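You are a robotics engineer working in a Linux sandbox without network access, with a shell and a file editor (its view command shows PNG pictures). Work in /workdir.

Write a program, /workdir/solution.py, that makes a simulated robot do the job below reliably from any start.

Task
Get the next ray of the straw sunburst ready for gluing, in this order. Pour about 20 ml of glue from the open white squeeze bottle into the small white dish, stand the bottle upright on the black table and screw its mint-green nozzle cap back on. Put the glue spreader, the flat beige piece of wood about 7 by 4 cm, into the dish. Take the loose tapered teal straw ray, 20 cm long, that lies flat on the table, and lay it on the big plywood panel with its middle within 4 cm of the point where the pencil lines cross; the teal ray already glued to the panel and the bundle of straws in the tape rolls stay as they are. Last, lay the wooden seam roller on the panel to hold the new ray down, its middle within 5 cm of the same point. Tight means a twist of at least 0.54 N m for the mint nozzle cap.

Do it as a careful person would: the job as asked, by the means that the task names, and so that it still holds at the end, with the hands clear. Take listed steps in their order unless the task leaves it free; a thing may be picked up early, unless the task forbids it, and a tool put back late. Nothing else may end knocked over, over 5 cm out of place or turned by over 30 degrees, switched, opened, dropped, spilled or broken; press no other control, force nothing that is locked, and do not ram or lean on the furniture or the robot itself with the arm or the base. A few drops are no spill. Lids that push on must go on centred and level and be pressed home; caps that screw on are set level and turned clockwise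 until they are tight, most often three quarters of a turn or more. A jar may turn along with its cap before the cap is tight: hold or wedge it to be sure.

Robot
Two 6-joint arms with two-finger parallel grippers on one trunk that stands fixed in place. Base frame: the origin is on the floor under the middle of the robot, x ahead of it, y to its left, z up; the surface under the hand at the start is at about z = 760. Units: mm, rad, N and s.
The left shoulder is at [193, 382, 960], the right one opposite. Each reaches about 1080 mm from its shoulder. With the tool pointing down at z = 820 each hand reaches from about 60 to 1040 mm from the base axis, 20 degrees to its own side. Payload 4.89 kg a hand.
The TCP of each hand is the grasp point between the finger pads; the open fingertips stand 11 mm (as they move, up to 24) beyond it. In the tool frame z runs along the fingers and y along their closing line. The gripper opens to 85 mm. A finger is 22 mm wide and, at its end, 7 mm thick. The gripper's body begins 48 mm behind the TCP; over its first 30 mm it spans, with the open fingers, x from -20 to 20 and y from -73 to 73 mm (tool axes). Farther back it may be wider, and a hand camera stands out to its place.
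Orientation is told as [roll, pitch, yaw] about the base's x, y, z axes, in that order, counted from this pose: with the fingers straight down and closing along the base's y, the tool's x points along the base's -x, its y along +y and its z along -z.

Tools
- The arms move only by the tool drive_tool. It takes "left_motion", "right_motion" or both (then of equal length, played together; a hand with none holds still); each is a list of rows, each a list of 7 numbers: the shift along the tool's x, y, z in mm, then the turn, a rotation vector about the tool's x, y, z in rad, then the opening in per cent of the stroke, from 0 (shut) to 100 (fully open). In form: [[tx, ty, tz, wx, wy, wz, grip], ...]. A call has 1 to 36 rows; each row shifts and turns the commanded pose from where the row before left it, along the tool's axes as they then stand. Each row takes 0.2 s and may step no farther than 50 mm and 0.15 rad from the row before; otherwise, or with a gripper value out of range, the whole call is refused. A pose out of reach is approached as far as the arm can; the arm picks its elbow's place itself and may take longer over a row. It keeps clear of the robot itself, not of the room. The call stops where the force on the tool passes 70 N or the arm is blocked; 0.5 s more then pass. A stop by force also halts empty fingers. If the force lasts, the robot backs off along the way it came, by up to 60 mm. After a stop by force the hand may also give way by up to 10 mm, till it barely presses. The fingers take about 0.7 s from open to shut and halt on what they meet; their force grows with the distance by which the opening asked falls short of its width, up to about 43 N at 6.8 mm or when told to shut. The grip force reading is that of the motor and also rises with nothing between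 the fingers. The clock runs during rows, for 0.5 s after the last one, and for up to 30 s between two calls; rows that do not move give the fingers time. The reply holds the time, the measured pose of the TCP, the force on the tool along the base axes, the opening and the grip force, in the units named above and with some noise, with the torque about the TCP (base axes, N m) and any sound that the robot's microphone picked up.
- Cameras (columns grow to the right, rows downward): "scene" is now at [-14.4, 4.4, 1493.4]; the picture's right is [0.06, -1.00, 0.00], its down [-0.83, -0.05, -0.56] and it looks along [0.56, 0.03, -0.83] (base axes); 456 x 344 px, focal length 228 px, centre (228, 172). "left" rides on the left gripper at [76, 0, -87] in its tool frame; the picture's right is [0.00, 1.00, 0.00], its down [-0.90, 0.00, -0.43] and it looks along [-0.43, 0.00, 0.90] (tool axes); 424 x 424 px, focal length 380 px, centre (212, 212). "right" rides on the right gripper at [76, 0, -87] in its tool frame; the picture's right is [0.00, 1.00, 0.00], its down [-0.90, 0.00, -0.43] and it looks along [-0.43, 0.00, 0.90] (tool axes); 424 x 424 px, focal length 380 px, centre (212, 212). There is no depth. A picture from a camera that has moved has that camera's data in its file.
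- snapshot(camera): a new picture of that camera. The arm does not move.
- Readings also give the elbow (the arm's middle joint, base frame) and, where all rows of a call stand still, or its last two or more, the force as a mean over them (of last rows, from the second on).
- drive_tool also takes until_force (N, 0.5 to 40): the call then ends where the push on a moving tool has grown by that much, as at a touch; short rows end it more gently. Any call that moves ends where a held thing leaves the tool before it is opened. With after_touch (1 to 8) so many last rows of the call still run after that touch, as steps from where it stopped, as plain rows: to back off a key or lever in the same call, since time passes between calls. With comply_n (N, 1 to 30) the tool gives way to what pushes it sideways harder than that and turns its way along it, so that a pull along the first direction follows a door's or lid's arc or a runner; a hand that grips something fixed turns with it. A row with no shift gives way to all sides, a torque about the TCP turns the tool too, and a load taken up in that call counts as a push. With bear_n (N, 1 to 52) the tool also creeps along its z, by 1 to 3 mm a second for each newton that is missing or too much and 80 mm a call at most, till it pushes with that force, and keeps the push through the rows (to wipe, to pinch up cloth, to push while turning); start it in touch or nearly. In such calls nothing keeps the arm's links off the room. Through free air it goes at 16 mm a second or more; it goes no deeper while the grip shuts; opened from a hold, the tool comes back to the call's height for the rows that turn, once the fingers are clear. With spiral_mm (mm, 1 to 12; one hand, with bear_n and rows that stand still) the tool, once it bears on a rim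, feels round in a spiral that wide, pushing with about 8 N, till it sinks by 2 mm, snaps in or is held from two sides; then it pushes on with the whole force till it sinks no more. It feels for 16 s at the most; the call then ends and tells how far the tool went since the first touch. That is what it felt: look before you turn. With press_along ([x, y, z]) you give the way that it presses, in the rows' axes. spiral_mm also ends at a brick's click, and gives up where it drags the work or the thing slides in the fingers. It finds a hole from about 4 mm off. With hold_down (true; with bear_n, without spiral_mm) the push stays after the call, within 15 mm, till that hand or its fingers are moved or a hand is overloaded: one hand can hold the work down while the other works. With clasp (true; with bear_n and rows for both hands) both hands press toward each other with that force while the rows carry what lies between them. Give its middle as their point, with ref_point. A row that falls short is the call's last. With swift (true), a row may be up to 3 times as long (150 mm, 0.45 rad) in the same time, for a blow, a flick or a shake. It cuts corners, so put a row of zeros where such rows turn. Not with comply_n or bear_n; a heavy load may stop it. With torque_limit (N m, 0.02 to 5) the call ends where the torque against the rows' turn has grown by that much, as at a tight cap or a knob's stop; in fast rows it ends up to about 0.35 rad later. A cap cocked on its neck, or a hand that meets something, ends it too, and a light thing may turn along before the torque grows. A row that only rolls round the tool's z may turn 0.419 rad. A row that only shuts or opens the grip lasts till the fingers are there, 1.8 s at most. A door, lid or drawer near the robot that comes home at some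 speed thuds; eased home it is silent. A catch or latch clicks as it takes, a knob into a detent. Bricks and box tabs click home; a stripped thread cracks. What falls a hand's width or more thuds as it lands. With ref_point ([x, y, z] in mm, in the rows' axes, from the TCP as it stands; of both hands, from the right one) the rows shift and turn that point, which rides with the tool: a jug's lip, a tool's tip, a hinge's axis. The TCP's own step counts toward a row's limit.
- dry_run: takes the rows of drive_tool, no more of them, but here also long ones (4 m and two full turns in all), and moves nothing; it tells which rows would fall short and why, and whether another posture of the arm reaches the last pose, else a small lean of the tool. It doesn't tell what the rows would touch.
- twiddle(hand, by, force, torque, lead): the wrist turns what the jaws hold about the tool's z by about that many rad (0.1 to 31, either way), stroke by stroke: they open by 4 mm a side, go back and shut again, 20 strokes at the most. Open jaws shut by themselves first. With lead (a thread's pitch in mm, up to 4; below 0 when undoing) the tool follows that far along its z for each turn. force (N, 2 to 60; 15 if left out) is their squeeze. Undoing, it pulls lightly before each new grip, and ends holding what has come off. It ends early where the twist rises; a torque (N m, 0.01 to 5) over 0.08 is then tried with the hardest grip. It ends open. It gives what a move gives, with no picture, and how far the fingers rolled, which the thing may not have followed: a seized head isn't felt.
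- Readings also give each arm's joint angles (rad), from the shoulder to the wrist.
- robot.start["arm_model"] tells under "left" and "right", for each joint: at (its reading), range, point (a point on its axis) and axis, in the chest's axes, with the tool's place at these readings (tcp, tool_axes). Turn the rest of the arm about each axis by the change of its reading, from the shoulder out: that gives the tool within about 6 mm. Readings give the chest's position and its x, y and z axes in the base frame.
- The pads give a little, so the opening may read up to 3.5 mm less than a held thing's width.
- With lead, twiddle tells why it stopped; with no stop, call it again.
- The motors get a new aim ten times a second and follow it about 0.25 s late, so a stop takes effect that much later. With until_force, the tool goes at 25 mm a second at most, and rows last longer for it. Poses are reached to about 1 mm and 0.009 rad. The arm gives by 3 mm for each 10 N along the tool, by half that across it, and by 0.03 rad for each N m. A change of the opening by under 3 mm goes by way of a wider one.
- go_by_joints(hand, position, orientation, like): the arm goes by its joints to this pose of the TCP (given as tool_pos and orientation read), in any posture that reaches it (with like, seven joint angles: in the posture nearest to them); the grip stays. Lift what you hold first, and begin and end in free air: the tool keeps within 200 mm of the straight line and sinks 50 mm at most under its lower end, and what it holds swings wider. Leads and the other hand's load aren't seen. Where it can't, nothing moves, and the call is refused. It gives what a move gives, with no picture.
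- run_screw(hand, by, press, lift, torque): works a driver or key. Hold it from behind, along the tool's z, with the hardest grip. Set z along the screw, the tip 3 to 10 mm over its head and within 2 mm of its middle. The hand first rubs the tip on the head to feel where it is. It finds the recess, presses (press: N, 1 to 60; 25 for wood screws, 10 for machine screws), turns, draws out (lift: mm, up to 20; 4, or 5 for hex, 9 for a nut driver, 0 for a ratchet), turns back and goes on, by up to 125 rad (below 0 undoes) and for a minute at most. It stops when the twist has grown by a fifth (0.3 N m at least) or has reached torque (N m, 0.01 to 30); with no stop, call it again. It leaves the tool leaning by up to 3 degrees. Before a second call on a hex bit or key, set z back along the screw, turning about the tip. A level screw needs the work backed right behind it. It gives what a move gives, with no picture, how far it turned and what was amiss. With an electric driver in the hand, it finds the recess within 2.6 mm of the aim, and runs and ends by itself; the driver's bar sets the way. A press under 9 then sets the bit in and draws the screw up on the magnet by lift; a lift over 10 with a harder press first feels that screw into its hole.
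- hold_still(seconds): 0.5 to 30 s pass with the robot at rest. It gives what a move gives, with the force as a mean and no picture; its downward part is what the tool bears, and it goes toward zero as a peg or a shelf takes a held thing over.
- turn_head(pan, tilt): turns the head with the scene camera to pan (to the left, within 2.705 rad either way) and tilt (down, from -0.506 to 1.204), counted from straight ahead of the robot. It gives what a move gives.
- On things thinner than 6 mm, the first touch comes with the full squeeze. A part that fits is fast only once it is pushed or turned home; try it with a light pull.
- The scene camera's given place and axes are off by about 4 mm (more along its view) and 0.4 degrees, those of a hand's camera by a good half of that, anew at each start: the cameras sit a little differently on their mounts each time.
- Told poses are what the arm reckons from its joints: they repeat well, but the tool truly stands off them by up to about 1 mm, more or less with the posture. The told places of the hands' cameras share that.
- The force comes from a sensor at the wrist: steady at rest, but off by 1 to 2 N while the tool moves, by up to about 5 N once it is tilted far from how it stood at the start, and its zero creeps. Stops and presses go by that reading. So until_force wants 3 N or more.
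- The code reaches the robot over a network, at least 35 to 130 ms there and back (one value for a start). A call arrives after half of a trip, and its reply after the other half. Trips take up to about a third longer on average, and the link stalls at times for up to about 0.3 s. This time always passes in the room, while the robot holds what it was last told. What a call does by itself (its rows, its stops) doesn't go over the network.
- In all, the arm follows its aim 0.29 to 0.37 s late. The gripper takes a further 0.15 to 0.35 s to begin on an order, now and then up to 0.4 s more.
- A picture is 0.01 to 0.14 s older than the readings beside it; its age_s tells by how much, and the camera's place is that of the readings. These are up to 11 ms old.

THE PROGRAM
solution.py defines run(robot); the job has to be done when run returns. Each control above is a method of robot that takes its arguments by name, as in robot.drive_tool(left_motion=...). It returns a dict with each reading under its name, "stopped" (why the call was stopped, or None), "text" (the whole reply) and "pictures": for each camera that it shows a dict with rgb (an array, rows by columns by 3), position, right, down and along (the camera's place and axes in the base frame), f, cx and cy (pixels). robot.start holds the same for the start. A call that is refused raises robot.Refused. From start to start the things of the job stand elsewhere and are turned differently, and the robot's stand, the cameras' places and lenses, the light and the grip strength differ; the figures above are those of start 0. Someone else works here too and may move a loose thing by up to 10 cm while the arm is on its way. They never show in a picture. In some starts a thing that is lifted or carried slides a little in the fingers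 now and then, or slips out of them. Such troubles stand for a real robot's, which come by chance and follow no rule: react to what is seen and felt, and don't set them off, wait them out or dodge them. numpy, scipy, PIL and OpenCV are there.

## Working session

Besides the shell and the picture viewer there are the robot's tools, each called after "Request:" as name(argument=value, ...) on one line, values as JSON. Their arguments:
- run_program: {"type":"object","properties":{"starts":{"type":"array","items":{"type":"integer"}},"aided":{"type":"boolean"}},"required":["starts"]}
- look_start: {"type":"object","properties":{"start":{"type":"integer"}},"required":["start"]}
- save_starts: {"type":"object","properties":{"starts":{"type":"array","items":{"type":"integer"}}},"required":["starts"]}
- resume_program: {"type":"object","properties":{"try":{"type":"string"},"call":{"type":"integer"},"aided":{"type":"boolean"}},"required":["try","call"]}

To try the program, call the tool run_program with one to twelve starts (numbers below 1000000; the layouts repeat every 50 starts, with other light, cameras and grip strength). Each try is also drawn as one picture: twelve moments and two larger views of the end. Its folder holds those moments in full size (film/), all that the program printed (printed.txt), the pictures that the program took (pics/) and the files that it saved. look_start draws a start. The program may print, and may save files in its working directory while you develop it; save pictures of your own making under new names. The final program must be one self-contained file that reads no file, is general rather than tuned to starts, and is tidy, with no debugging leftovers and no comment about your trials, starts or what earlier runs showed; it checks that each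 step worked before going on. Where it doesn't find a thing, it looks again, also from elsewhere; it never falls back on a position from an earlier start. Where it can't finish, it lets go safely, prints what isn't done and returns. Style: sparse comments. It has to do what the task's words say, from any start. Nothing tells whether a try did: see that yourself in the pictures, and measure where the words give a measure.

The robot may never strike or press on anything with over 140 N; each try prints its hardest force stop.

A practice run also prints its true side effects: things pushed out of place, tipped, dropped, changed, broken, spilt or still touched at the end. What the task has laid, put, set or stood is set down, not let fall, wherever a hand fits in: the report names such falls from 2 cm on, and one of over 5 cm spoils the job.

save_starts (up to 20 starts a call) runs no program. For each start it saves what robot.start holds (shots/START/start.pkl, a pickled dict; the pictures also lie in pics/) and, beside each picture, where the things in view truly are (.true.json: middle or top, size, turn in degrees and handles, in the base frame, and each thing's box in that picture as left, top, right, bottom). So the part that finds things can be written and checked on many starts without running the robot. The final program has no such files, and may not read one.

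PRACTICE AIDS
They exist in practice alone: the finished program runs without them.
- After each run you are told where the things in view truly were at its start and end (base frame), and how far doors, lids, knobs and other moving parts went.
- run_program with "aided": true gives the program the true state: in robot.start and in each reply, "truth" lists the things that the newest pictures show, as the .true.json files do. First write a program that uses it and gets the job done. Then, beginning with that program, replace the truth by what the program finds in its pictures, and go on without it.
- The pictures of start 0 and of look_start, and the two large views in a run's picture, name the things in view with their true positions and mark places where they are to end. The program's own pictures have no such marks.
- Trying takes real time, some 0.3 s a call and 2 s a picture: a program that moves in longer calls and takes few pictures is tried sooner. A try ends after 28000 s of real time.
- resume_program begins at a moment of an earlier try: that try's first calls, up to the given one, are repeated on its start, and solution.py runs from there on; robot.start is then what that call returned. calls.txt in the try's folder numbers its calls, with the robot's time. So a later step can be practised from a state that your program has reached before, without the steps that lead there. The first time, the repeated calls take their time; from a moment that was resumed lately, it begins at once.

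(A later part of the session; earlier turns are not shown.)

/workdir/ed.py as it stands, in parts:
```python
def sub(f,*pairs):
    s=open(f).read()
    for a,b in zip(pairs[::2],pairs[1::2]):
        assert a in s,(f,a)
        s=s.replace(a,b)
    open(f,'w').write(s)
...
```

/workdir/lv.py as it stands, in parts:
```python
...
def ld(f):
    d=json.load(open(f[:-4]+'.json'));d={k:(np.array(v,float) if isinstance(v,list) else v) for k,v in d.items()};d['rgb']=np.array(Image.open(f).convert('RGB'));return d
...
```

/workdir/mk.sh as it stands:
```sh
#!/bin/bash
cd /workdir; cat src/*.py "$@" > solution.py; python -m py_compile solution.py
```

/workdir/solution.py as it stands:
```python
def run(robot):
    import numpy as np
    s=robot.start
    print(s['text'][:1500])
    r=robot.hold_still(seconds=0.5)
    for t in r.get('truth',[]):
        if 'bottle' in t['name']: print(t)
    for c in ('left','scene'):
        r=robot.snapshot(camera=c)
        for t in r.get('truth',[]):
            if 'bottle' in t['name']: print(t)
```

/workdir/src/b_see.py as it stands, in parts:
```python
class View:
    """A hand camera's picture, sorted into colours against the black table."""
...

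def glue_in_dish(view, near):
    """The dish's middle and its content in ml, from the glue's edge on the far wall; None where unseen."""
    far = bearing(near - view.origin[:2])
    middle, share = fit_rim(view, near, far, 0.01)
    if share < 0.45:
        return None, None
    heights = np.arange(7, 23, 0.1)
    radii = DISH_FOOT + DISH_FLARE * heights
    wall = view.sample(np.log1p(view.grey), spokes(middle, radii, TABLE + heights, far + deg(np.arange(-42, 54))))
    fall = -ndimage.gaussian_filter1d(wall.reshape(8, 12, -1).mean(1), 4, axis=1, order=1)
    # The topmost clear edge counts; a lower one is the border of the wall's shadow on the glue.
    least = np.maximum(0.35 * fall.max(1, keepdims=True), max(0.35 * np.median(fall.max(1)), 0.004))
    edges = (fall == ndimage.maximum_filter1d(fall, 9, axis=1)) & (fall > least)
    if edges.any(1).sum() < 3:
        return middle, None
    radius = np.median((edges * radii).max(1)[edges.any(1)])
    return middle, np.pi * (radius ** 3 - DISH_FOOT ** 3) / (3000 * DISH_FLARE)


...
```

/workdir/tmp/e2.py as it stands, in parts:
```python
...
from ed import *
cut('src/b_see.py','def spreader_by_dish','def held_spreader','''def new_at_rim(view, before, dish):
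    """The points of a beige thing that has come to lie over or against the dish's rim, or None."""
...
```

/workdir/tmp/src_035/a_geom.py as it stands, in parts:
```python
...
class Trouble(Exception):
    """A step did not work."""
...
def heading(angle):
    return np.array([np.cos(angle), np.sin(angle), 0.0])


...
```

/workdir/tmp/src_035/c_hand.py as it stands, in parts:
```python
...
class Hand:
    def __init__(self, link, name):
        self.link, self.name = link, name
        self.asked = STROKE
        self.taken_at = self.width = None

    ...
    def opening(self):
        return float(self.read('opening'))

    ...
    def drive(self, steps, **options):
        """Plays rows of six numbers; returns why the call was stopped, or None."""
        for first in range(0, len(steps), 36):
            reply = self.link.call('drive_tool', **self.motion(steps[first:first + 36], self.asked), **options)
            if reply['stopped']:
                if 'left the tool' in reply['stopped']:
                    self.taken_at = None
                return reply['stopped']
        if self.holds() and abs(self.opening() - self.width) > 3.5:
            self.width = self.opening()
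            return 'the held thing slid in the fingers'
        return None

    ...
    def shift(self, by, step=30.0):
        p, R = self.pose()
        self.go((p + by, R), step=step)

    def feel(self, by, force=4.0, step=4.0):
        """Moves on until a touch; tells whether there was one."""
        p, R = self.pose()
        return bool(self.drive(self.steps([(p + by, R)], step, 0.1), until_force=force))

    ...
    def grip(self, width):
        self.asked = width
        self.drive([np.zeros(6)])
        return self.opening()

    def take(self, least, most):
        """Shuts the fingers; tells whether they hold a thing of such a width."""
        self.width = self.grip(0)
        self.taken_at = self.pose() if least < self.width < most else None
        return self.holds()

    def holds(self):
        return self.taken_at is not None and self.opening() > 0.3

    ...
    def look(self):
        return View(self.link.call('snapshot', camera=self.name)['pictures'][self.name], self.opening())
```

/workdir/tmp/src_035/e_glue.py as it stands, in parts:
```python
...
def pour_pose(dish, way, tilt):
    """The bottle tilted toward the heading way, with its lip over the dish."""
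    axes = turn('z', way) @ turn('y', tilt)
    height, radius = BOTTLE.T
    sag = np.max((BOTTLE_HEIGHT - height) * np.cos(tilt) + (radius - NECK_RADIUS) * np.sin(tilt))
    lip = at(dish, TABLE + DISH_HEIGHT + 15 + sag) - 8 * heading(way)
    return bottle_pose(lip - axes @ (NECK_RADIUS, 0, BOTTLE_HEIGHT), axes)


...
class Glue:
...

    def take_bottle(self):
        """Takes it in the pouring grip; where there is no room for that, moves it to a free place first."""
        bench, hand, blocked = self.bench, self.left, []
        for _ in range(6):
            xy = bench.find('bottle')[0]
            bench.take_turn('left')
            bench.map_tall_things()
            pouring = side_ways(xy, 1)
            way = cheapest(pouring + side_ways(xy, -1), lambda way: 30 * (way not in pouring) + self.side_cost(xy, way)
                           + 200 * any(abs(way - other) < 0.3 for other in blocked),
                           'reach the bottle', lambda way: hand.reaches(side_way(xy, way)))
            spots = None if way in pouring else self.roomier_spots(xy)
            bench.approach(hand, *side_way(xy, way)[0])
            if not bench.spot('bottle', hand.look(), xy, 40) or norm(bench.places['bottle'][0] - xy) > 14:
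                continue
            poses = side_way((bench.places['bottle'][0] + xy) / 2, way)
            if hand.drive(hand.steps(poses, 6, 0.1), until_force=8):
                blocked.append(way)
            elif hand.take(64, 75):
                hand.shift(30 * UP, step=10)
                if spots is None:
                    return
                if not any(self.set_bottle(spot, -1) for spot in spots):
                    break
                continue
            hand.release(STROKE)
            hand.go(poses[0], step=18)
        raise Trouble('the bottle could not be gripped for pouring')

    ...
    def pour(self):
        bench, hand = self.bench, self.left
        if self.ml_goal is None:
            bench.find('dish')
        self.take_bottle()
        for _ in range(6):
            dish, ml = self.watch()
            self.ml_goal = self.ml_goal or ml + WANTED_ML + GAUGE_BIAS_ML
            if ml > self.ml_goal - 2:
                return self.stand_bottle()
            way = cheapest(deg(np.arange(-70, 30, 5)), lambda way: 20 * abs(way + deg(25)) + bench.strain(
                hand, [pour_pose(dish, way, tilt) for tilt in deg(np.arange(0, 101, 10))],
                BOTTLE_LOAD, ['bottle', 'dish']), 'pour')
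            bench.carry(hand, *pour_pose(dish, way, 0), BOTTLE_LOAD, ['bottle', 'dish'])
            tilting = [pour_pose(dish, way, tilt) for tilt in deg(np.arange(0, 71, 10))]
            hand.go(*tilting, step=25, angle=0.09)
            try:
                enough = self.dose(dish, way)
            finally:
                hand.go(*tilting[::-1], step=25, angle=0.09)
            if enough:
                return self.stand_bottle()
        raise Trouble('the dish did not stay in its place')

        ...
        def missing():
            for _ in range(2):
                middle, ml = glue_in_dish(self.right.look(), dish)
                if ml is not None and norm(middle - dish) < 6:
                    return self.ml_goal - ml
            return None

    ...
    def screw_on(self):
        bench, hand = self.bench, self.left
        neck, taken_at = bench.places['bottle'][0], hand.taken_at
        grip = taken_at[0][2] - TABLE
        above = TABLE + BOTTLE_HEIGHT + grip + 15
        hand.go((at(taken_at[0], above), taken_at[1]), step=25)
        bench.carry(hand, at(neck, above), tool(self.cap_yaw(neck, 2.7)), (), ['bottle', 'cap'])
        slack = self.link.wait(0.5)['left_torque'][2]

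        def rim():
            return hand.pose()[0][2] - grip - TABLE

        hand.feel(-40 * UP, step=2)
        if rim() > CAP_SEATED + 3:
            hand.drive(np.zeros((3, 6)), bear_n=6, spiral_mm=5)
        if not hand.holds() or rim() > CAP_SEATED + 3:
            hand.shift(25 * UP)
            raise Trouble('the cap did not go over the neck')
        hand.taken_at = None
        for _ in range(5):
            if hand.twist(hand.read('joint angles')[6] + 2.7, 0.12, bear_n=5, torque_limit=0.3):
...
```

View /workdir/tmp.png

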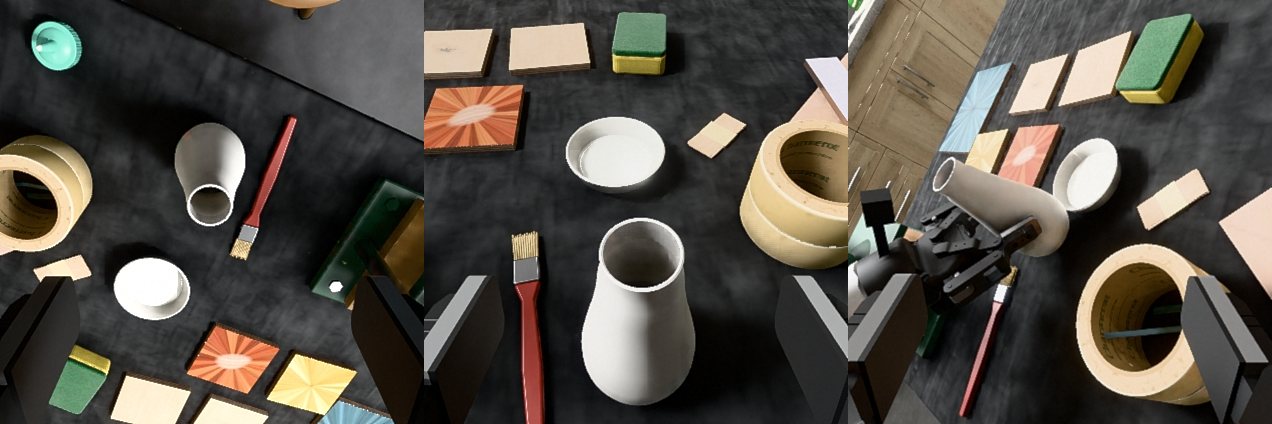

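```bash
cd /workdir; grep -h "left.grip \[0\] -> [67]" runs/03[01]*/log.txt runs/029*/log.txt | awk '{print $6}' | tr '\n' ' '; echo; grep -h "right.grip \[0\] -> [67]" runs/03[01]*/log.txt runs/029*/log.txt | awk '{print $6}' | tr '\n' ' '
python3 - <<'EOF'
from ed import *
sub('src/c_hand.py','self.taken_at = self.width = None','self.taken_at = self.width = self.play = None',
 'abs(self.opening() - self.width) > 3.5:','abs(self.opening() - self.width) > self.play:',
 '''    def take(self, least, most):
        """Shuts the fingers; tells whether they hold a thing of such a width."""
        self.width = self.grip(0)
''','''    def take(self, least, most, play=3.5):
        """Shuts the fingers; tells whether they hold a thing of such a width. A change over play means it slid."""
        self.width, self.play = self.grip(0), play
''')
sub('src/e_glue.py','elif hand.take(64, 75):','elif hand.take(64, 75, play=1.2):',
 '    lip = at(dish, TABLE + DISH_HEIGHT + 15 + sag) - 8 * heading(way)','    lip = at(dish, TABLE + DISH_HEIGHT + 15 + 25 * np.cos(tilt) ** 2 + sag) - 8 * heading(way)',
 'above = TABLE + BOTTLE_HEIGHT + grip + 15','above = TABLE + BOTTLE_HEIGHT + grip + 25',
 'hand.feel(-40 * UP, step=2)','hand.feel(-50 * UP, step=2)')
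EOF
cat > t11.py <<'EOF'


_drv=Hand.drive
def _d2(self,*a,**k):
    r=_drv(self,*a,**k)
    if self.holds() and self.width>60: print('<%s %.1f>'%(self.name[0],self.opening()),end='')
    return r
Hand.drive=_d2
EOF
./mk.sh dev.py t11.py
```

```text
70.4 70.3 70.1 70.5 68.9 68.9 70.0 70.5 70.5 69.0 69.8 70.8 70.5 70.5 69.9 69.7 70.6 69.9 70.4 68.8 68.4 70.4 
70.0 69.6 70.4 69.5 68.9 70.4 69.7 68.5 70.6 70.6 69.8 69.8 70.0 69.6 69.3 69.3 70.5 69.8 69.7 70.8 68.4 68.8 70.4 
```

Request:
run_program(starts=[328,336,337,339], aided=true)

```text
start 328: the program ran to its end; ended at 490 s after 255 calls; force stops 0; side effects: none; picture: runs/038_start328/film.png
truly, at the start (base frame, mm): white glue bottle middle [601.0, 649.0, 833.0], turned 0.0 degrees; white glue dish middle [787.0, 649.0, 774.0], turned -174.0 degrees; black work table top [810.0, 250.0, 760.0], turned 90.0 degrees; veneer glue spreader middle [823.0, 536.0, 762.0], turned 131.0 degrees; cut teal ray middle [650.0, -80.0, 760.0], its own corners [[750.0, -84.0, 760.0], [550.0, -71.0, 760.0], [550.0, -80.0, 760.0], [750.0, -85.0, 760.0]], 100% lying open; pencilled plywood panel middle [749.0, 249.0, 765.0], turned 135.0 degrees; wooden seam roller middle [830.0, 59.0, 773.0], turned 135.0 degrees; press hand wheel middle [641.0, 985.0, 1016.0], turned to 0.0 degrees (shut 0.0, open 2088.0); veneer slip middle [634.0, 34.0, 760.0], turned 92.0 degrees
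truly, at the end (base frame, mm): white glue bottle middle [551.0, 315.0, 833.0], turned -55.0 degrees; black work table top [810.0, 250.0, 760.0], turned 90.0 degrees; cut teal ray middle [762.0, 238.0, 769.0], its own corners [[823.0, 318.0, 769.0], [705.0, 156.0, 769.0], [698.0, 162.0, 769.0], [822.0, 318.0, 769.0]], 100% lying open; pencilled plywood panel middle [749.0, 249.0, 765.0], turned 135.0 degrees; wooden seam roller middle [773.0, 237.0, 783.0], turned -38.0 degrees; mint nozzle cap middle [551.0, 315.0, 919.0], turned -1.0 degrees; seam roller wheel middle [809.0, 293.0, 784.0], turned to -9.6 degrees (shut 0.0, open 360.0); white straightedge middle [722.0, 380.0, 773.0], turned 90.0 degrees; masking tape roll middle [706.0, 490.0, 814.0], turned -70.0 degrees; masking tape roll middle [706.0, 489.0, 778.0], turned 160.0 degrees; masking tape roll middle [900.0, -60.0, 886.0], turned 70.0 degrees; long teal straw middle [927.0, -50.0, 884.0], its own corners [[873.0, -42.0, 760.0], [994.0, -67.0, 1001.0], [994.0, -59.0, 1001.0], [873.0, -34.0, 761.0]], 82% lying open; masking tape roll middle [901.0, -58.0, 850.0], turned -30.0 degrees; long teal straw middle [934.0, -63.0, 892.0], its own corners [[864.0, -51.0, 760.0], [1022.0, -87.0, 1011.0], [1024.0, -79.0, 1011.0], [866.0, -43.0, 760.0]], 93% lying open; masking tape roll middle [899.0, -62.0, 814.0], turned -130.0 degrees; long teal straw middle [925.0, -82.0, 889.0], its own corners [[864.0, -70.0, 761.0], [999.0, -109.0, 1008.0], [1002.0, -101.0, 1008.0], [867.0, -62.0, 760.0]], 91% lying open
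truly, parts that move: press hand wheel turns from 0 (shut) to 2088 (open) degrees: 0 at the start, 0 to 0 on the way, 0 at the end; press platen slides from 0 (shut) to 58 (open) mm: 0 at the start, 0 to 0 on the way, 0 at the end; seam roller wheel turns from 0 (shut) to 360 (open) degrees: -1.4 at the start, -11.1 to 0.8 on the way, -9.6 at the end
All done.

start 336: the program ran to its end; ended at 443 s after 248 calls; force stops 0; side effects: none; picture: runs/038_start336/film.png
truly, at the start (base frame, mm): white glue bottle middle [585.0, 496.0, 833.0], turned -82.0 degrees; white glue dish middle [725.0, 577.0, 774.0], turned 103.0 degrees; black work table top [810.0, 200.0, 760.0], turned 90.0 degrees; veneer glue spreader middle [825.0, 480.0, 762.0], turned -55.0 degrees; cut teal ray middle [650.0, -130.0, 760.0], its own corners [[750.0, -134.0, 760.0], [550.0, -121.0, 760.0], [550.0, -130.0, 760.0], [750.0, -135.0, 760.0]], 100% lying open; pencilled plywood panel middle [749.0, 199.0, 765.0], turned 135.0 degrees; wooden seam roller middle [830.0, 9.0, 773.0], turned 135.0 degrees; veneer slip middle [634.0, -16.0, 760.0], turned 92.0 degrees; mint nozzle cap middle [560.0, 420.0, 786.0], turned 90.0 degrees
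truly, at the end (base frame, mm): white glue bottle middle [552.0, 264.0, 833.0], turned -98.0 degrees; white glue dish middle [725.0, 577.0, 774.0], turned 103.0 degrees; black work table top [810.0, 200.0, 760.0], turned 90.0 degrees; cut teal ray middle [764.0, 188.0, 769.0], its own corners [[832.0, 261.0, 769.0], [692.0, 118.0, 769.0], [699.0, 112.0, 769.0], [833.0, 260.0, 769.0]], 100% lying open; pencilled plywood panel middle [749.0, 199.0, 765.0], turned 135.0 degrees; wooden seam roller middle [768.0, 182.0, 783.0], turned -44.0 degrees; mint nozzle cap middle [552.0, 264.0, 919.0], turned 11.0 degrees; seam roller wheel middle [810.0, 234.0, 784.0], turned to -1.7 degrees (shut 0.0, open 360.0); white straightedge middle [722.0, 330.0, 773.0], turned 90.0 degrees; masking tape roll middle [706.0, 440.0, 814.0], turned -70.0 degrees; masking tape roll middle [706.0, 439.0, 778.0], turned 160.0 degrees; masking tape roll middle [900.0, -110.0, 886.0], turned 70.0 degrees; long teal straw middle [927.0, -100.0, 884.0], its own corners [[873.0, -92.0, 760.0], [994.0, -117.0, 1001.0], [994.0, -109.0, 1001.0], [873.0, -84.0, 761.0]], 82% lying open; masking tape roll middle [901.0, -108.0, 850.0], turned -30.0 degrees; long teal straw middle [934.0, -113.0, 892.0], its own corners [[864.0, -101.0, 760.0], [1022.0, -137.0, 1011.0], [1024.0, -129.0, 1011.0], [866.0, -93.0, 760.0]], 93% lying open; masking tape roll middle [899.0, -112.0, 814.0], turned -130.0 degrees
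truly, parts that move: press hand wheel turns from 0 (shut) to 2088 (open) degrees: 0 at the start, 0 to 0 on the way, 0 at the end; press platen slides from 0 (shut) to 58 (open) mm: 0 at the start, 0 to 0 on the way, 0 at the end; seam roller wheel turns from 0 (shut) to 360 (open) degrees: -1.4 at the start, -1.8 to -1.4 on the way, -1.7 at the end
All done.

start 337: the program ran to its end; ended at 493 s after 257 calls; force stops 0; side effects: none; picture: runs/038_start337/film.png
truly, at the start (base frame, mm): white glue bottle middle [609.0, 645.0, 833.0], turned -80.0 degrees; white glue dish middle [720.0, 650.0, 774.0], turned 90.0 degrees; black work table top [760.0, 250.0, 760.0], turned 90.0 degrees; veneer glue spreader middle [820.0, 539.0, 762.0], turned -41.0 degrees; cut teal ray middle [600.0, -80.0, 760.0], its own corners [[700.0, -84.0, 760.0], [500.0, -71.0, 760.0], [500.0, -80.0, 760.0], [700.0, -85.0, 760.0]], 100% lying open; pencilled plywood panel middle [699.0, 249.0, 765.0], turned 135.0 degrees; wooden seam roller middle [780.0, 59.0, 773.0], turned 135.0 degrees; veneer slip middle [584.0, 34.0, 760.0], turned 92.0 degrees; mint nozzle cap middle [510.0, 470.0, 786.0], turned 90.0 degrees; masking tape roll middle [656.0, 490.0, 814.0], turned -70.0 degrees; red glue brush middle [570.0, 725.0, 764.0], turned 6.0 degrees; seam roller wheel middle [738.0, 8.0, 775.0], turned to -1.4 degrees (shut 0.0, open 360.0); masking tape roll middle [656.0, 489.0, 778.0], turned 160.0 degrees; straw sliver middle [675.0, 496.0, 761.0], its own corners [[687.0, 474.0, 760.0], [669.0, 520.0, 760.0], [664.0, 518.0, 760.0], [681.0, 472.0, 760.0]], 100% lying open; small hammer middle [604.0, -205.0, 771.0], turned 28.0 degrees; masking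 tape roll middle [850.0, -60.0, 886.0], turned 70.0 degrees
truly, at the end (base frame, mm): white glue bottle middle [504.0, 307.0, 833.0], turned -145.0 degrees; white glue dish middle [720.0, 650.0, 774.0], turned 90.0 degrees; black work table top [760.0, 250.0, 760.0], turned 90.0 degrees; veneer glue spreader middle [720.0, 650.0, 775.0], turned -180.0 degrees; cut teal ray middle [707.0, 243.0, 769.0], its own corners [[766.0, 323.0, 769.0], [651.0, 159.0, 769.0], [644.0, 164.0, 769.0], [765.0, 324.0, 769.0]], 100% lying open; pencilled plywood panel middle [699.0, 249.0, 765.0], turned 135.0 degrees; wooden seam roller middle [703.0, 247.0, 783.0], turned 144.0 degrees; mint nozzle cap middle [504.0, 307.0, 919.0], turned 5.0 degrees; seam roller wheel middle [669.0, 190.0, 784.0], turned to -0.0 degrees (shut 0.0, open 360.0); white straightedge middle [672.0, 380.0, 773.0], turned 90.0 degrees; masking tape roll middle [656.0, 490.0, 814.0], turned -70.0 degrees; masking tape roll middle [656.0, 489.0, 778.0], turned 160.0 degrees; masking tape roll middle [850.0, -60.0, 886.0], turned 70.0 degrees; long teal straw middle [877.0, -50.0, 884.0], its own corners [[823.0, -42.0, 760.0], [944.0, -67.0, 1001.0], [944.0, -59.0, 1001.0], [823.0, -34.0, 761.0]], 82% lying open; masking tape roll middle [851.0, -58.0, 850.0], turned -30.0 degrees; long teal straw middle [884.0, -63.0, 892.0], its own corners [[814.0, -51.0, 760.0], [972.0, -87.0, 1011.0], [974.0, -79.0, 1011.0], [816.0, -43.0, 760.0]], 93% lying open
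truly, parts that move: seam roller wheel turns from 0 (shut) to 360 (open) degrees: -1.4 at the start, -1.5 to -0 on the way, -0 at the end; press hand wheel turns from 0 (shut) to 2088 (open) degrees: 0 at the start, 0 to 0 on the way, 0 at the end; press platen slides from 0 (shut) to 58 (open) mm: 0 at the start, 0 to 0 on the way, 0 at the end
All done.

start 339: the program ran to its end; ended at 470 s after 263 calls; force stops 0; side effects: none; picture: runs/038_start339/film.png
truly, at the start (base frame, mm): white glue bottle middle [544.0, 482.0, 833.0], turned 101.0 degrees; white glue dish middle [713.0, 529.0, 774.0], turned 171.0 degrees; black work table top [810.0, 150.0, 760.0], turned 90.0 degrees; veneer glue spreader middle [865.0, 484.0, 762.0], turned -180.0 degrees; cut teal ray middle [650.0, -180.0, 760.0], its own corners [[750.0, -184.0, 760.0], [550.0, -171.0, 760.0], [550.0, -180.0, 760.0], [750.0, -185.0, 760.0]], 100% lying open; pencilled plywood panel middle [749.0, 149.0, 765.0], turned 135.0 degrees; wooden seam roller middle [830.0, -41.0, 773.0], turned 135.0 degrees; red glue brush middle [620.0, 625.0, 764.0], turned 6.0 degrees; mint nozzle cap middle [560.0, 370.0, 786.0], turned 90.0 degrees; masking tape roll middle [706.0, 390.0, 814.0], turned -70.0 degrees; veneer slip middle [634.0, -66.0, 760.0], turned 92.0 degrees; straw sliver middle [704.0, 389.0, 787.0], its own corners [[723.0, 356.0, 760.0], [682.0, 418.0, 817.0], [685.0, 421.0, 817.0], [727.0, 359.0, 760.0]], 100% lying open; masking tape roll middle [706.0, 389.0, 778.0], turned 160.0 degrees; seam roller wheel middle [788.0, -92.0, 775.0], turned to -1.4 degrees (shut 0.0, open 360.0); press platen middle [635.0, 885.0, 858.0], slid to 0.0 (shut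 0.0, open 58.0); masking tape roll middle [900.0, -160.0, 886.0], turned 70.0 degrees
truly, at the end (base frame, mm): white glue bottle middle [550.0, 214.0, 833.0], turned 33.0 degrees; white glue dish middle [713.0, 529.0, 774.0], turned 171.0 degrees; black work table top [810.0, 150.0, 760.0], turned 90.0 degrees; veneer glue spreader middle [712.0, 529.0, 775.0], turned 180.0 degrees; cut teal ray middle [759.0, 143.0, 769.0], its own corners [[824.0, 219.0, 769.0], [691.0, 70.0, 769.0], [698.0, 64.0, 769.0], [824.0, 219.0, 769.0]], 100% lying open; pencilled plywood panel middle [749.0, 149.0, 765.0], turned 135.0 degrees; wooden seam roller middle [755.0, 132.0, 783.0], turned -41.0 degrees; mint nozzle cap middle [550.0, 214.0, 919.0], turned -2.0 degrees; seam roller wheel middle [794.0, 185.0, 784.0], turned to -3.2 degrees (shut 0.0, open 360.0); white straightedge middle [722.0, 280.0, 773.0], turned 90.0 degrees; masking tape roll middle [706.0, 390.0, 814.0], turned -70.0 degrees; masking tape roll middle [706.0, 389.0, 778.0], turned 160.0 degrees; masking tape roll middle [900.0, -160.0, 886.0], turned 70.0 degrees; long teal straw middle [927.0, -150.0, 884.0], its own corners [[873.0, -142.0, 760.0], [994.0, -167.0, 1001.0], [994.0, -158.0, 1001.0], [873.0, -134.0, 761.0]], 82% lying open; masking tape roll middle [901.0, -157.0, 850.0], turned -30.0 degrees; long teal straw middle [934.0, -162.0, 892.0], its own corners [[864.0, -150.0, 760.0], [1023.0, -187.0, 1011.0], [1024.0, -178.0, 1011.0], [867.0, -142.0, 760.0]], 93% lying open
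truly, parts that move: seam roller wheel turns from 0 (shut) to 360 (open) degrees: -1.4 at the start, -3.4 to -1 on the way, -3.2 at the end; press platen slides from 0 (shut) to 58 (open) mm: 0 at the start, 0 to 0 on the way, 0 at the end; press hand wheel turns from 0 (shut) to 2088 (open) degrees: 0 at the start, 0 to 0 on the way, 0 at the end
All done.
```

```bash
cd /workdir && grep -n -E "bottle|grip|<l|feel" runs/038_start328/log.txt | cut -c1-420 | sed -n 4,26p; for s in 336 337 339; do grep -o "<l [0-9.]*>" runs/038_start$s/log.txt | tr -d '<l>' | sort | uniq -c | tr '\n' ' '; echo; done; grep -E "truth roller|feel" runs/038_start328/log.txt | tail -8
```

```text
7:   plan reach the bottle -0.12 cost 0
8:   match bottle 0.86 [598.16 649.06] 0
9:  [30 t95] left.grip [0] -> 69.9 [598.  650.5 801.5] 69.9
10:   [31] truth bottle [602. 650. 862.] 0.0 0 off [ -4.   0. -31.]
11:<l 69.9>   plan see the dish (1.31 430 -2.09) cost 64
14:   [35] truth bottle [764. 665. 900.] -18.0 0 off [ -4.   1. -31.] [ -72. -252.   80.]
15:<l 69.9>   [36] truth bottle [711. 688. 854.] 8.0 70 off [-28.  13.  -7.] [ -19. -275.  126.]
16:<l 68.8>37.6    [38] truth bottle [710. 689. 842.] 28.0 81 off [-28.  13.  -1.] [ -18. -276.  138.]
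17:<l 68.8>37.4 <l 68.8>37.6 <l 68.8>37.6 <l 68.8>37.4 <l 68.8>37.6 <l 68.8>37.6 <l 68.8>37.6 <l 68.8>37.6 <l 68.8>37.6 <l 68.8>37.6 <l 68.8>37.6 <l 68.8>37.6 <l 68.8>37.6 <l 68.8>37.6 <l 68.8>37.6 <l 68.8>38.5 <l 68.8>38.7 <l 68.8>39.3 <l 68.8>39.5 <l 68.8>44.3 <l 68.8>45.8 <l 68.8>46.5 <l 68.8>47.8 <l 68.8>48.2 <l 68.8>49.1 <l 68.8>50.0 <l 68.8>50.9 <l 68.8>52.2 <l 68.8>53.3 <l 68.8>54.0 <l 68.8>54.5 <l 68.8>55.4 <
18:<l 68.8>   wait 7 tq 0.01 t 162
19:54.9    [111] truth bottle [711. 689. 836.] 59.0 89 off [-28.  13.   3.] [ -19. -276.  144.]
20:<l 68.8>54.9 <l 68.8>55.4 <l 68.8>54.9 <l 68.8>54.9 <l 68.8>59.3    [121] truth bottle [710. 689. 847.] 18.0 76 off [-28.  13.  -4.] [ -18. -276.  133.]
21:<l 68.8>   wait 7 tq 0.02 t 177
22:57.0    [124] truth bottle [763. 664. 899.] -12.0 0 off [ -3.   2. -31.] [ -71. -251.   81.]
23:<l 68.8>  [129 t196] left.reaches [] -> True [760.  665.8 868.3] 68.8
25:   [130] truth bottle [551. 313. 868.] -55.0 0 off [ -1.   4. -31.]
26:<l 68.8>   [131] truth bottle [552. 313. 833.] -55.0 0 off [ -2.   3. -31.]
27:<l 68.8>  [131 t205] left.feel [] -> True [550.4 316.2 802.2] 68.8
28:  [132 t207] left.grip [85.0] -> 85.1 [550.4 316.2 802.2] 85.1
29:   plan hold the bottle 0.873 cost 2
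30:   match bottle 0.70 [549.9 313.5] 0
31:  [141 t234] right.grip [0] -> 68.4 [546.8 309.6 803.5] 68.4
32:   match bottle 0.70 [548.9 315.5] 0
     46  70.7 
     48  69.3 
     54  70.9 
  [194 t341] left.feel [] -> True [820.7 536.3 781.5] 48.3
  [219 t402] right.feel [] -> True [629.8 -81.3 785.3] 0.0
  [232 t433] right.feel [] -> True [699.1 181.9 796. ] 1.1
  [245 t466] left.feel [] -> True [844.6  65.5 788.1] 42.2
   [248] truth roller [831.  58. 815.] 134.0 1 off [14.  8. 17.]
   [249] truth roller [772. 237. 813.] -38.0 9 off [-11.  -8.  20.]
   [250] truth roller [773. 237. 783.] -38.0 0 off [-11.  -8.  17.]
  [250 t481] left.feel [] -> True [761.8 229.5 800.2] 25.1
```

```bash
cd /workdir && ls runs/037_start328/pics; sed -n 24,36p runs/036_start330/calls.txt | tr '\n' ';'; cat > t10.py <<'EOF'
def run(robot):
    r=robot.snapshot(camera='left')
    print(robot.start['left_tool_pos'],robot.start['left_opening'],[t['centre'] for t in r['truth'] if 'bottle' in t['name']])
EOF
cp t10.py solution.py
```

```text
045_left.json
045_left.png
046_scene.json
046_scene.png
24 72.9 s drive_tool;25 73.0 s snapshot;26 73.2 s dry_run;27 78.9 s drive_tool;28 78.9 s snapshot;29 86.2 s drive_tool;30 88.1 s drive_tool;31 89.4 s drive_tool;32 97.3 s drive_tool;33 98.7 s drive_tool;34 98.8 s snapshot;35 102.0 s drive_tool;36 105.7 s drive_tool;
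```

Request:
resume_program(try="036_start330", call=31, aided=true)

```text
start 330: the program ran to its end; ended at 89 s after 1 calls; force stops 0; side effects: glue bottle is still touched; picture: runs/039_start330/film.png
truly, at the start (base frame, mm): white glue bottle middle [487.0, 502.0, 833.0], turned -97.0 degrees; white glue dish middle [743.0, 546.0, 774.0], turned -152.0 degrees; black work table top [710.0, 150.0, 760.0], turned 90.0 degrees; veneer glue spreader middle [936.0, 402.0, 762.0], turned 127.0 degrees; cut teal ray middle [550.0, -180.0, 760.0], its own corners [[650.0, -184.0, 760.0], [450.0, -171.0, 760.0], [450.0, -180.0, 760.0], [650.0, -185.0, 760.0]], 100% lying open; pencilled plywood panel middle [649.0, 149.0, 765.0], turned 135.0 degrees; wooden seam roller middle [730.0, -41.0, 773.0], turned 135.0 degrees; veneer slip middle [534.0, -66.0, 760.0], turned 92.0 degrees; mint nozzle cap middle [460.0, 370.0, 786.0], turned 90.0 degrees; masking tape roll middle [606.0, 390.0, 814.0], turned -70.0 degrees; straw sliver middle [604.0, 389.0, 787.0], its own corners [[624.0, 356.0, 760.0], [582.0, 418.0, 817.0], [585.0, 420.0, 817.0], [627.0, 358.0, 760.0]], 100% lying open; red glue brush middle [520.0, 625.0, 764.0], turned 6.0 degrees; seam roller wheel middle [688.0, -92.0, 775.0], turned to -1.4 degrees (shut 0.0, open 360.0); masking tape roll middle [606.0, 389.0, 778.0], turned 160.0 degrees; press hand wheel middle [541.0, 885.0, 1016.0], turned to 0.0 degrees (shut 0.0, open 2088.0); masking tape roll middle [800.0, -160.0, 886.0], turned 70.0 degrees
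truly, at the end (base frame, mm): white glue bottle middle [488.0, 502.0, 863.0], turned -97.0 degrees; white glue dish middle [743.0, 546.0, 774.0], turned -152.0 degrees; black work table top [710.0, 150.0, 760.0], turned 90.0 degrees; veneer glue spreader middle [936.0, 402.0, 762.0], turned 127.0 degrees; cut teal ray middle [550.0, -180.0, 760.0], its own corners [[650.0, -184.0, 760.0], [450.0, -171.0, 760.0], [450.0, -180.0, 760.0], [650.0, -185.0, 760.0]], 100% lying open; pencilled plywood panel middle [649.0, 149.0, 765.0], turned 135.0 degrees; wooden seam roller middle [730.0, -41.0, 773.0], turned 135.0 degrees; mint nozzle cap middle [460.0, 370.0, 786.0], turned 90.0 degrees; masking tape roll middle [606.0, 390.0, 814.0], turned -70.0 degrees; masking tape roll middle [606.0, 389.0, 778.0], turned 160.0 degrees; white straightedge middle [622.0, 280.0, 773.0], turned 90.0 degrees; rust straw coaster middle [775.0, 700.0, 765.0], turned 88.0 degrees; press platen middle [535.0, 885.0, 858.0], slid to 0.0 (shut 0.0, open 58.0); sponge middle [890.0, 500.0, 776.0]; small hammer middle [554.0, -305.0, 771.0], turned 28.0 degrees; press hand wheel middle [541.0, 885.0, 1016.0], turned to 0.0 degrees (shut 0.0, open 2088.0)
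truly, parts that move: seam roller wheel turns from 0 (shut) to 360 (open) degrees: -1.4 at the start, -1.4 to -1.4 on the way, -1.4 at the end; press hand wheel turns from 0 (shut) to 2088 (open) degrees: 0 at the start, 0 to 0 on the way, 0 at the end; press platen slides from 0 (shut) to 58 (open) mm: 0 at the start, 0 to 0 on the way, 0 at the end
[485.1, 505.5, 830.8] 68.9 [[488.0, 502.0, 863.0]]
```

```bash
cd /workdir && python3 -c "
from PIL import Image
import glob
im=Image.new('RGB',(424*2,424))
for i,f in enumerate([glob.glob('runs/039_start330/pics/*left.png')[0],'runs/037_start328/pics/045_left.png']): im.paste(Image.open(f),(424*i,0))
im.save('tmp.png')"; cat lvall.py; cat lv.py | head -30
```

```text
import sys,glob,json,io,contextlib
from lv import *
def ml(h): return np.pi*((DISH_FOOT+DISH_FLARE*h)**3-(DISH_FOOT+DISH_FLARE*11.5)**3)/(3000*DISH_FLARE)
ims=[]
for run in sys.argv[1:]:
    fs=[f for f in sorted(glob.glob(run+'/pics/*_left.png')+glob.glob(run+'/pics/*_right.png')) if 880<json.load(open(f[:-4]+'.json'))['position'][2]<925 and json.load(open(f[:-4]+'.json'))['along'][2]<-.7]
    for f in fs[-1:]:
        o=io.StringIO()
        with contextlib.redirect_stdout(o): im=level(f)
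        t=o.getvalue().split('side median')[1].split();a,b,m=float(t[0]),float(t[1]),float(t[3])
        print(f,'h %.2f %.2f mid %.2f'%(a,b,m),'ml %.1f %.1f mid %.1f'%(ml(a),ml(b),ml(m)))
        ims+=[cv2.resize(ld(f)['rgb'],(340,340)),np.dstack([cv2.resize(im,(340,340))]*3)]
sheet(ims,4,'tmp.png')
from tools import *
from solution import *
import sys
np.set_printoptions(suppress=True,precision=2,linewidth=200)
def ld(f):
    d=json.load(open(f[:-4]+'.json'));d={k:(np.array(v,float) if isinstance(v,list) else v) for k,v in d.items()};d['rgb']=np.array(Image.open(f).convert('RGB'));return d
def level(f,c=None,show=None):
    d=ld(f);v=View(d,32)
    if c is None:
        X=unproj(d,212.,228.,786.5);c=X[:2]
    near=bearing(d['position'][:2]-c);ang=near+deg(np.arange(-105,106,3))
    r0=46.1
    for play in (8,2.5):
        radii=np.arange(r0-play,r0+play,.1);P=spokes(c,radii,786.5,ang)
        fall=-ndimage.gaussian_filter1d(v.sample(v.grey,P),4,axis=1,order=1)
        e=P[np.arange(len(ang)),fall.argmax(1),:2]
        x=least_squares(lambda m:norm(e-m[:2],axis=1)-m[2],[*c,r0],loss='cauchy',f_scale=.4).x;c,r0=x[:2],x[2]
    k=46.1/r0;d2=dict(d);d2['position']=at(c,786.5)+(d['position']-at(c,786.5))*k;v=View(d2,32)
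    ang=near+deg(np.arange(-110,110,1));H=np.arange(7,24,.05)
    W=v.sample(v.grey,spokes(c,DISH_FOOT+DISH_FLARE*H,760+H,ang))
    G=ndimage.gaussian_filter1d(W.reshape(-1,5,len(H)).mean(1),7,axis=1,order=1)
    h=H[20+G[:,20:-20].argmin(1)]
    side=np.r_[h[:10],h[-10:]]
    print(f,'rim',x,'h',h.round(1),'\n  side median',np.median(h[:10]),np.median(h[-10:]),'mid',np.median(h[10:-10]))
    return cv2.resize(np.clip((W.T[::-1]-W.min())*255/(W.max()-W.min()),0,255).astype(np.uint8),(660,340))
if __name__=='__main__':
    sheet([level(f) for f in sys.argv[1:]],2,'tmp.png')
```

View /workdir/tmp.png

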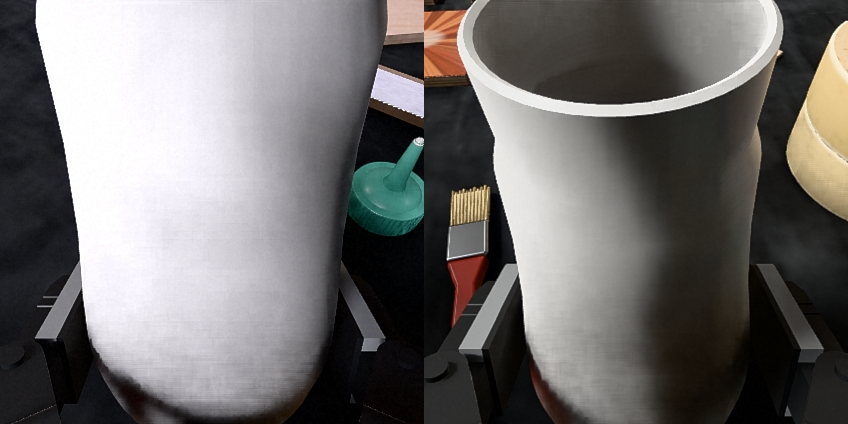

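```bash
cd /workdir && python3 - <<'EOF'
from ed import *
sub('src/c_hand.py','self.taken_at = self.width = self.play = None','self.taken_at = self.width = None',
 'abs(self.opening() - self.width) > self.play:','abs(self.opening() - self.width) > 3.5:',
 '''    def take(self, least, most, play=3.5):
        """Shuts the fingers; tells whether they hold a thing of such a width. A change over play means it slid."""
        self.width, self.play = self.grip(0), play
''','''    def take(self, least, most):
        """Shuts the fingers; tells whether they hold a thing of such a width."""
        self.width = self.grip(0)
''')
sub('src/e_glue.py','elif hand.take(64, 75, play=1.2):','elif hand.take(64, 75):',
'''                hand.shift(30 * UP, step=10)
''','''                hand.shift(30 * UP, step=10)
                self.check_grip()
''',
'''    def take_bottle(self):''','''    def check_grip(self):
        """The held bottle's mouth comes into the hand's picture only once it has slid down."""
        if edge_across(self.left.look()) > 0.04:
            raise Trouble('the bottle slid in the fingers')

    def take_bottle(self):''',
'''            tilting = [pour_pose''','''            self.check_grip()
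            tilting = [pour_pose''',
'''        for _ in range(6):
            lack = [missing()]
''','''        for _ in range(6):
            self.check_grip()
            lack = [missing()]
''')
sub('src/b_see.py','def glue_in_dish','''def edge_across(view):
    """The strength of a sharp edge that crosses the upper middle of the picture."""
    rows, columns = view.grey.shape
    strip = np.log(view.grey[:2 * rows // 3, 3 * columns // 8:5 * columns // 8] + 40)
    fine, coarse = (ndimage.gaussian_filter(strip, (width, 3), order=(1, 0)) for width in (1.5, 6))
    return np.percentile(abs(fine - coarse)[6:-6].max(0), 25)


def glue_in_dish''')
EOF
./mk.sh; python3 - <<'EOF'
from lv import *
import glob
for f in [glob.glob('runs/039_start330/pics/*left.png')[0],'runs/037_start328/pics/045_left.png']:
    d=ld(f);print(edge_across(View(d,69)))
    for s in (1,2):
        e=dict(d);e['rgb']=cv2.GaussianBlur(d['rgb'],(0,0),s);print(' blur',s,edge_across(View(e,69)))
    e=dict(d);e['rgb']=np.clip(d['rgb']*1.8,0,255);print(' over',edge_across(View(e,69)))
    e=dict(d);e['rgb']=np.clip(d['rgb']*.3+np.random.randn(424,424,3)*6,0,255);print(' dark noisy',edge_across(View(e,69)))
EOF
```

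```text
0.003189372
 blur 1 0.0025297245
 blur 2 0.0014620917
 over 0.0
 dark noisy 0.005484967
0.23070937
 blur 1 0.18222822
 blur 2 0.11607996
 over 0.18734154
 dark noisy 0.14006838
```

```bash
cd /workdir && ./mk.sh && awk 'length>120' solution.py; rm -rf tmp/src_040 && cp -r src tmp/src_040 && md5sum solution.py
```

```text
0e8c7b185fdab7816cc398fcbc8dded9  solution.py
```

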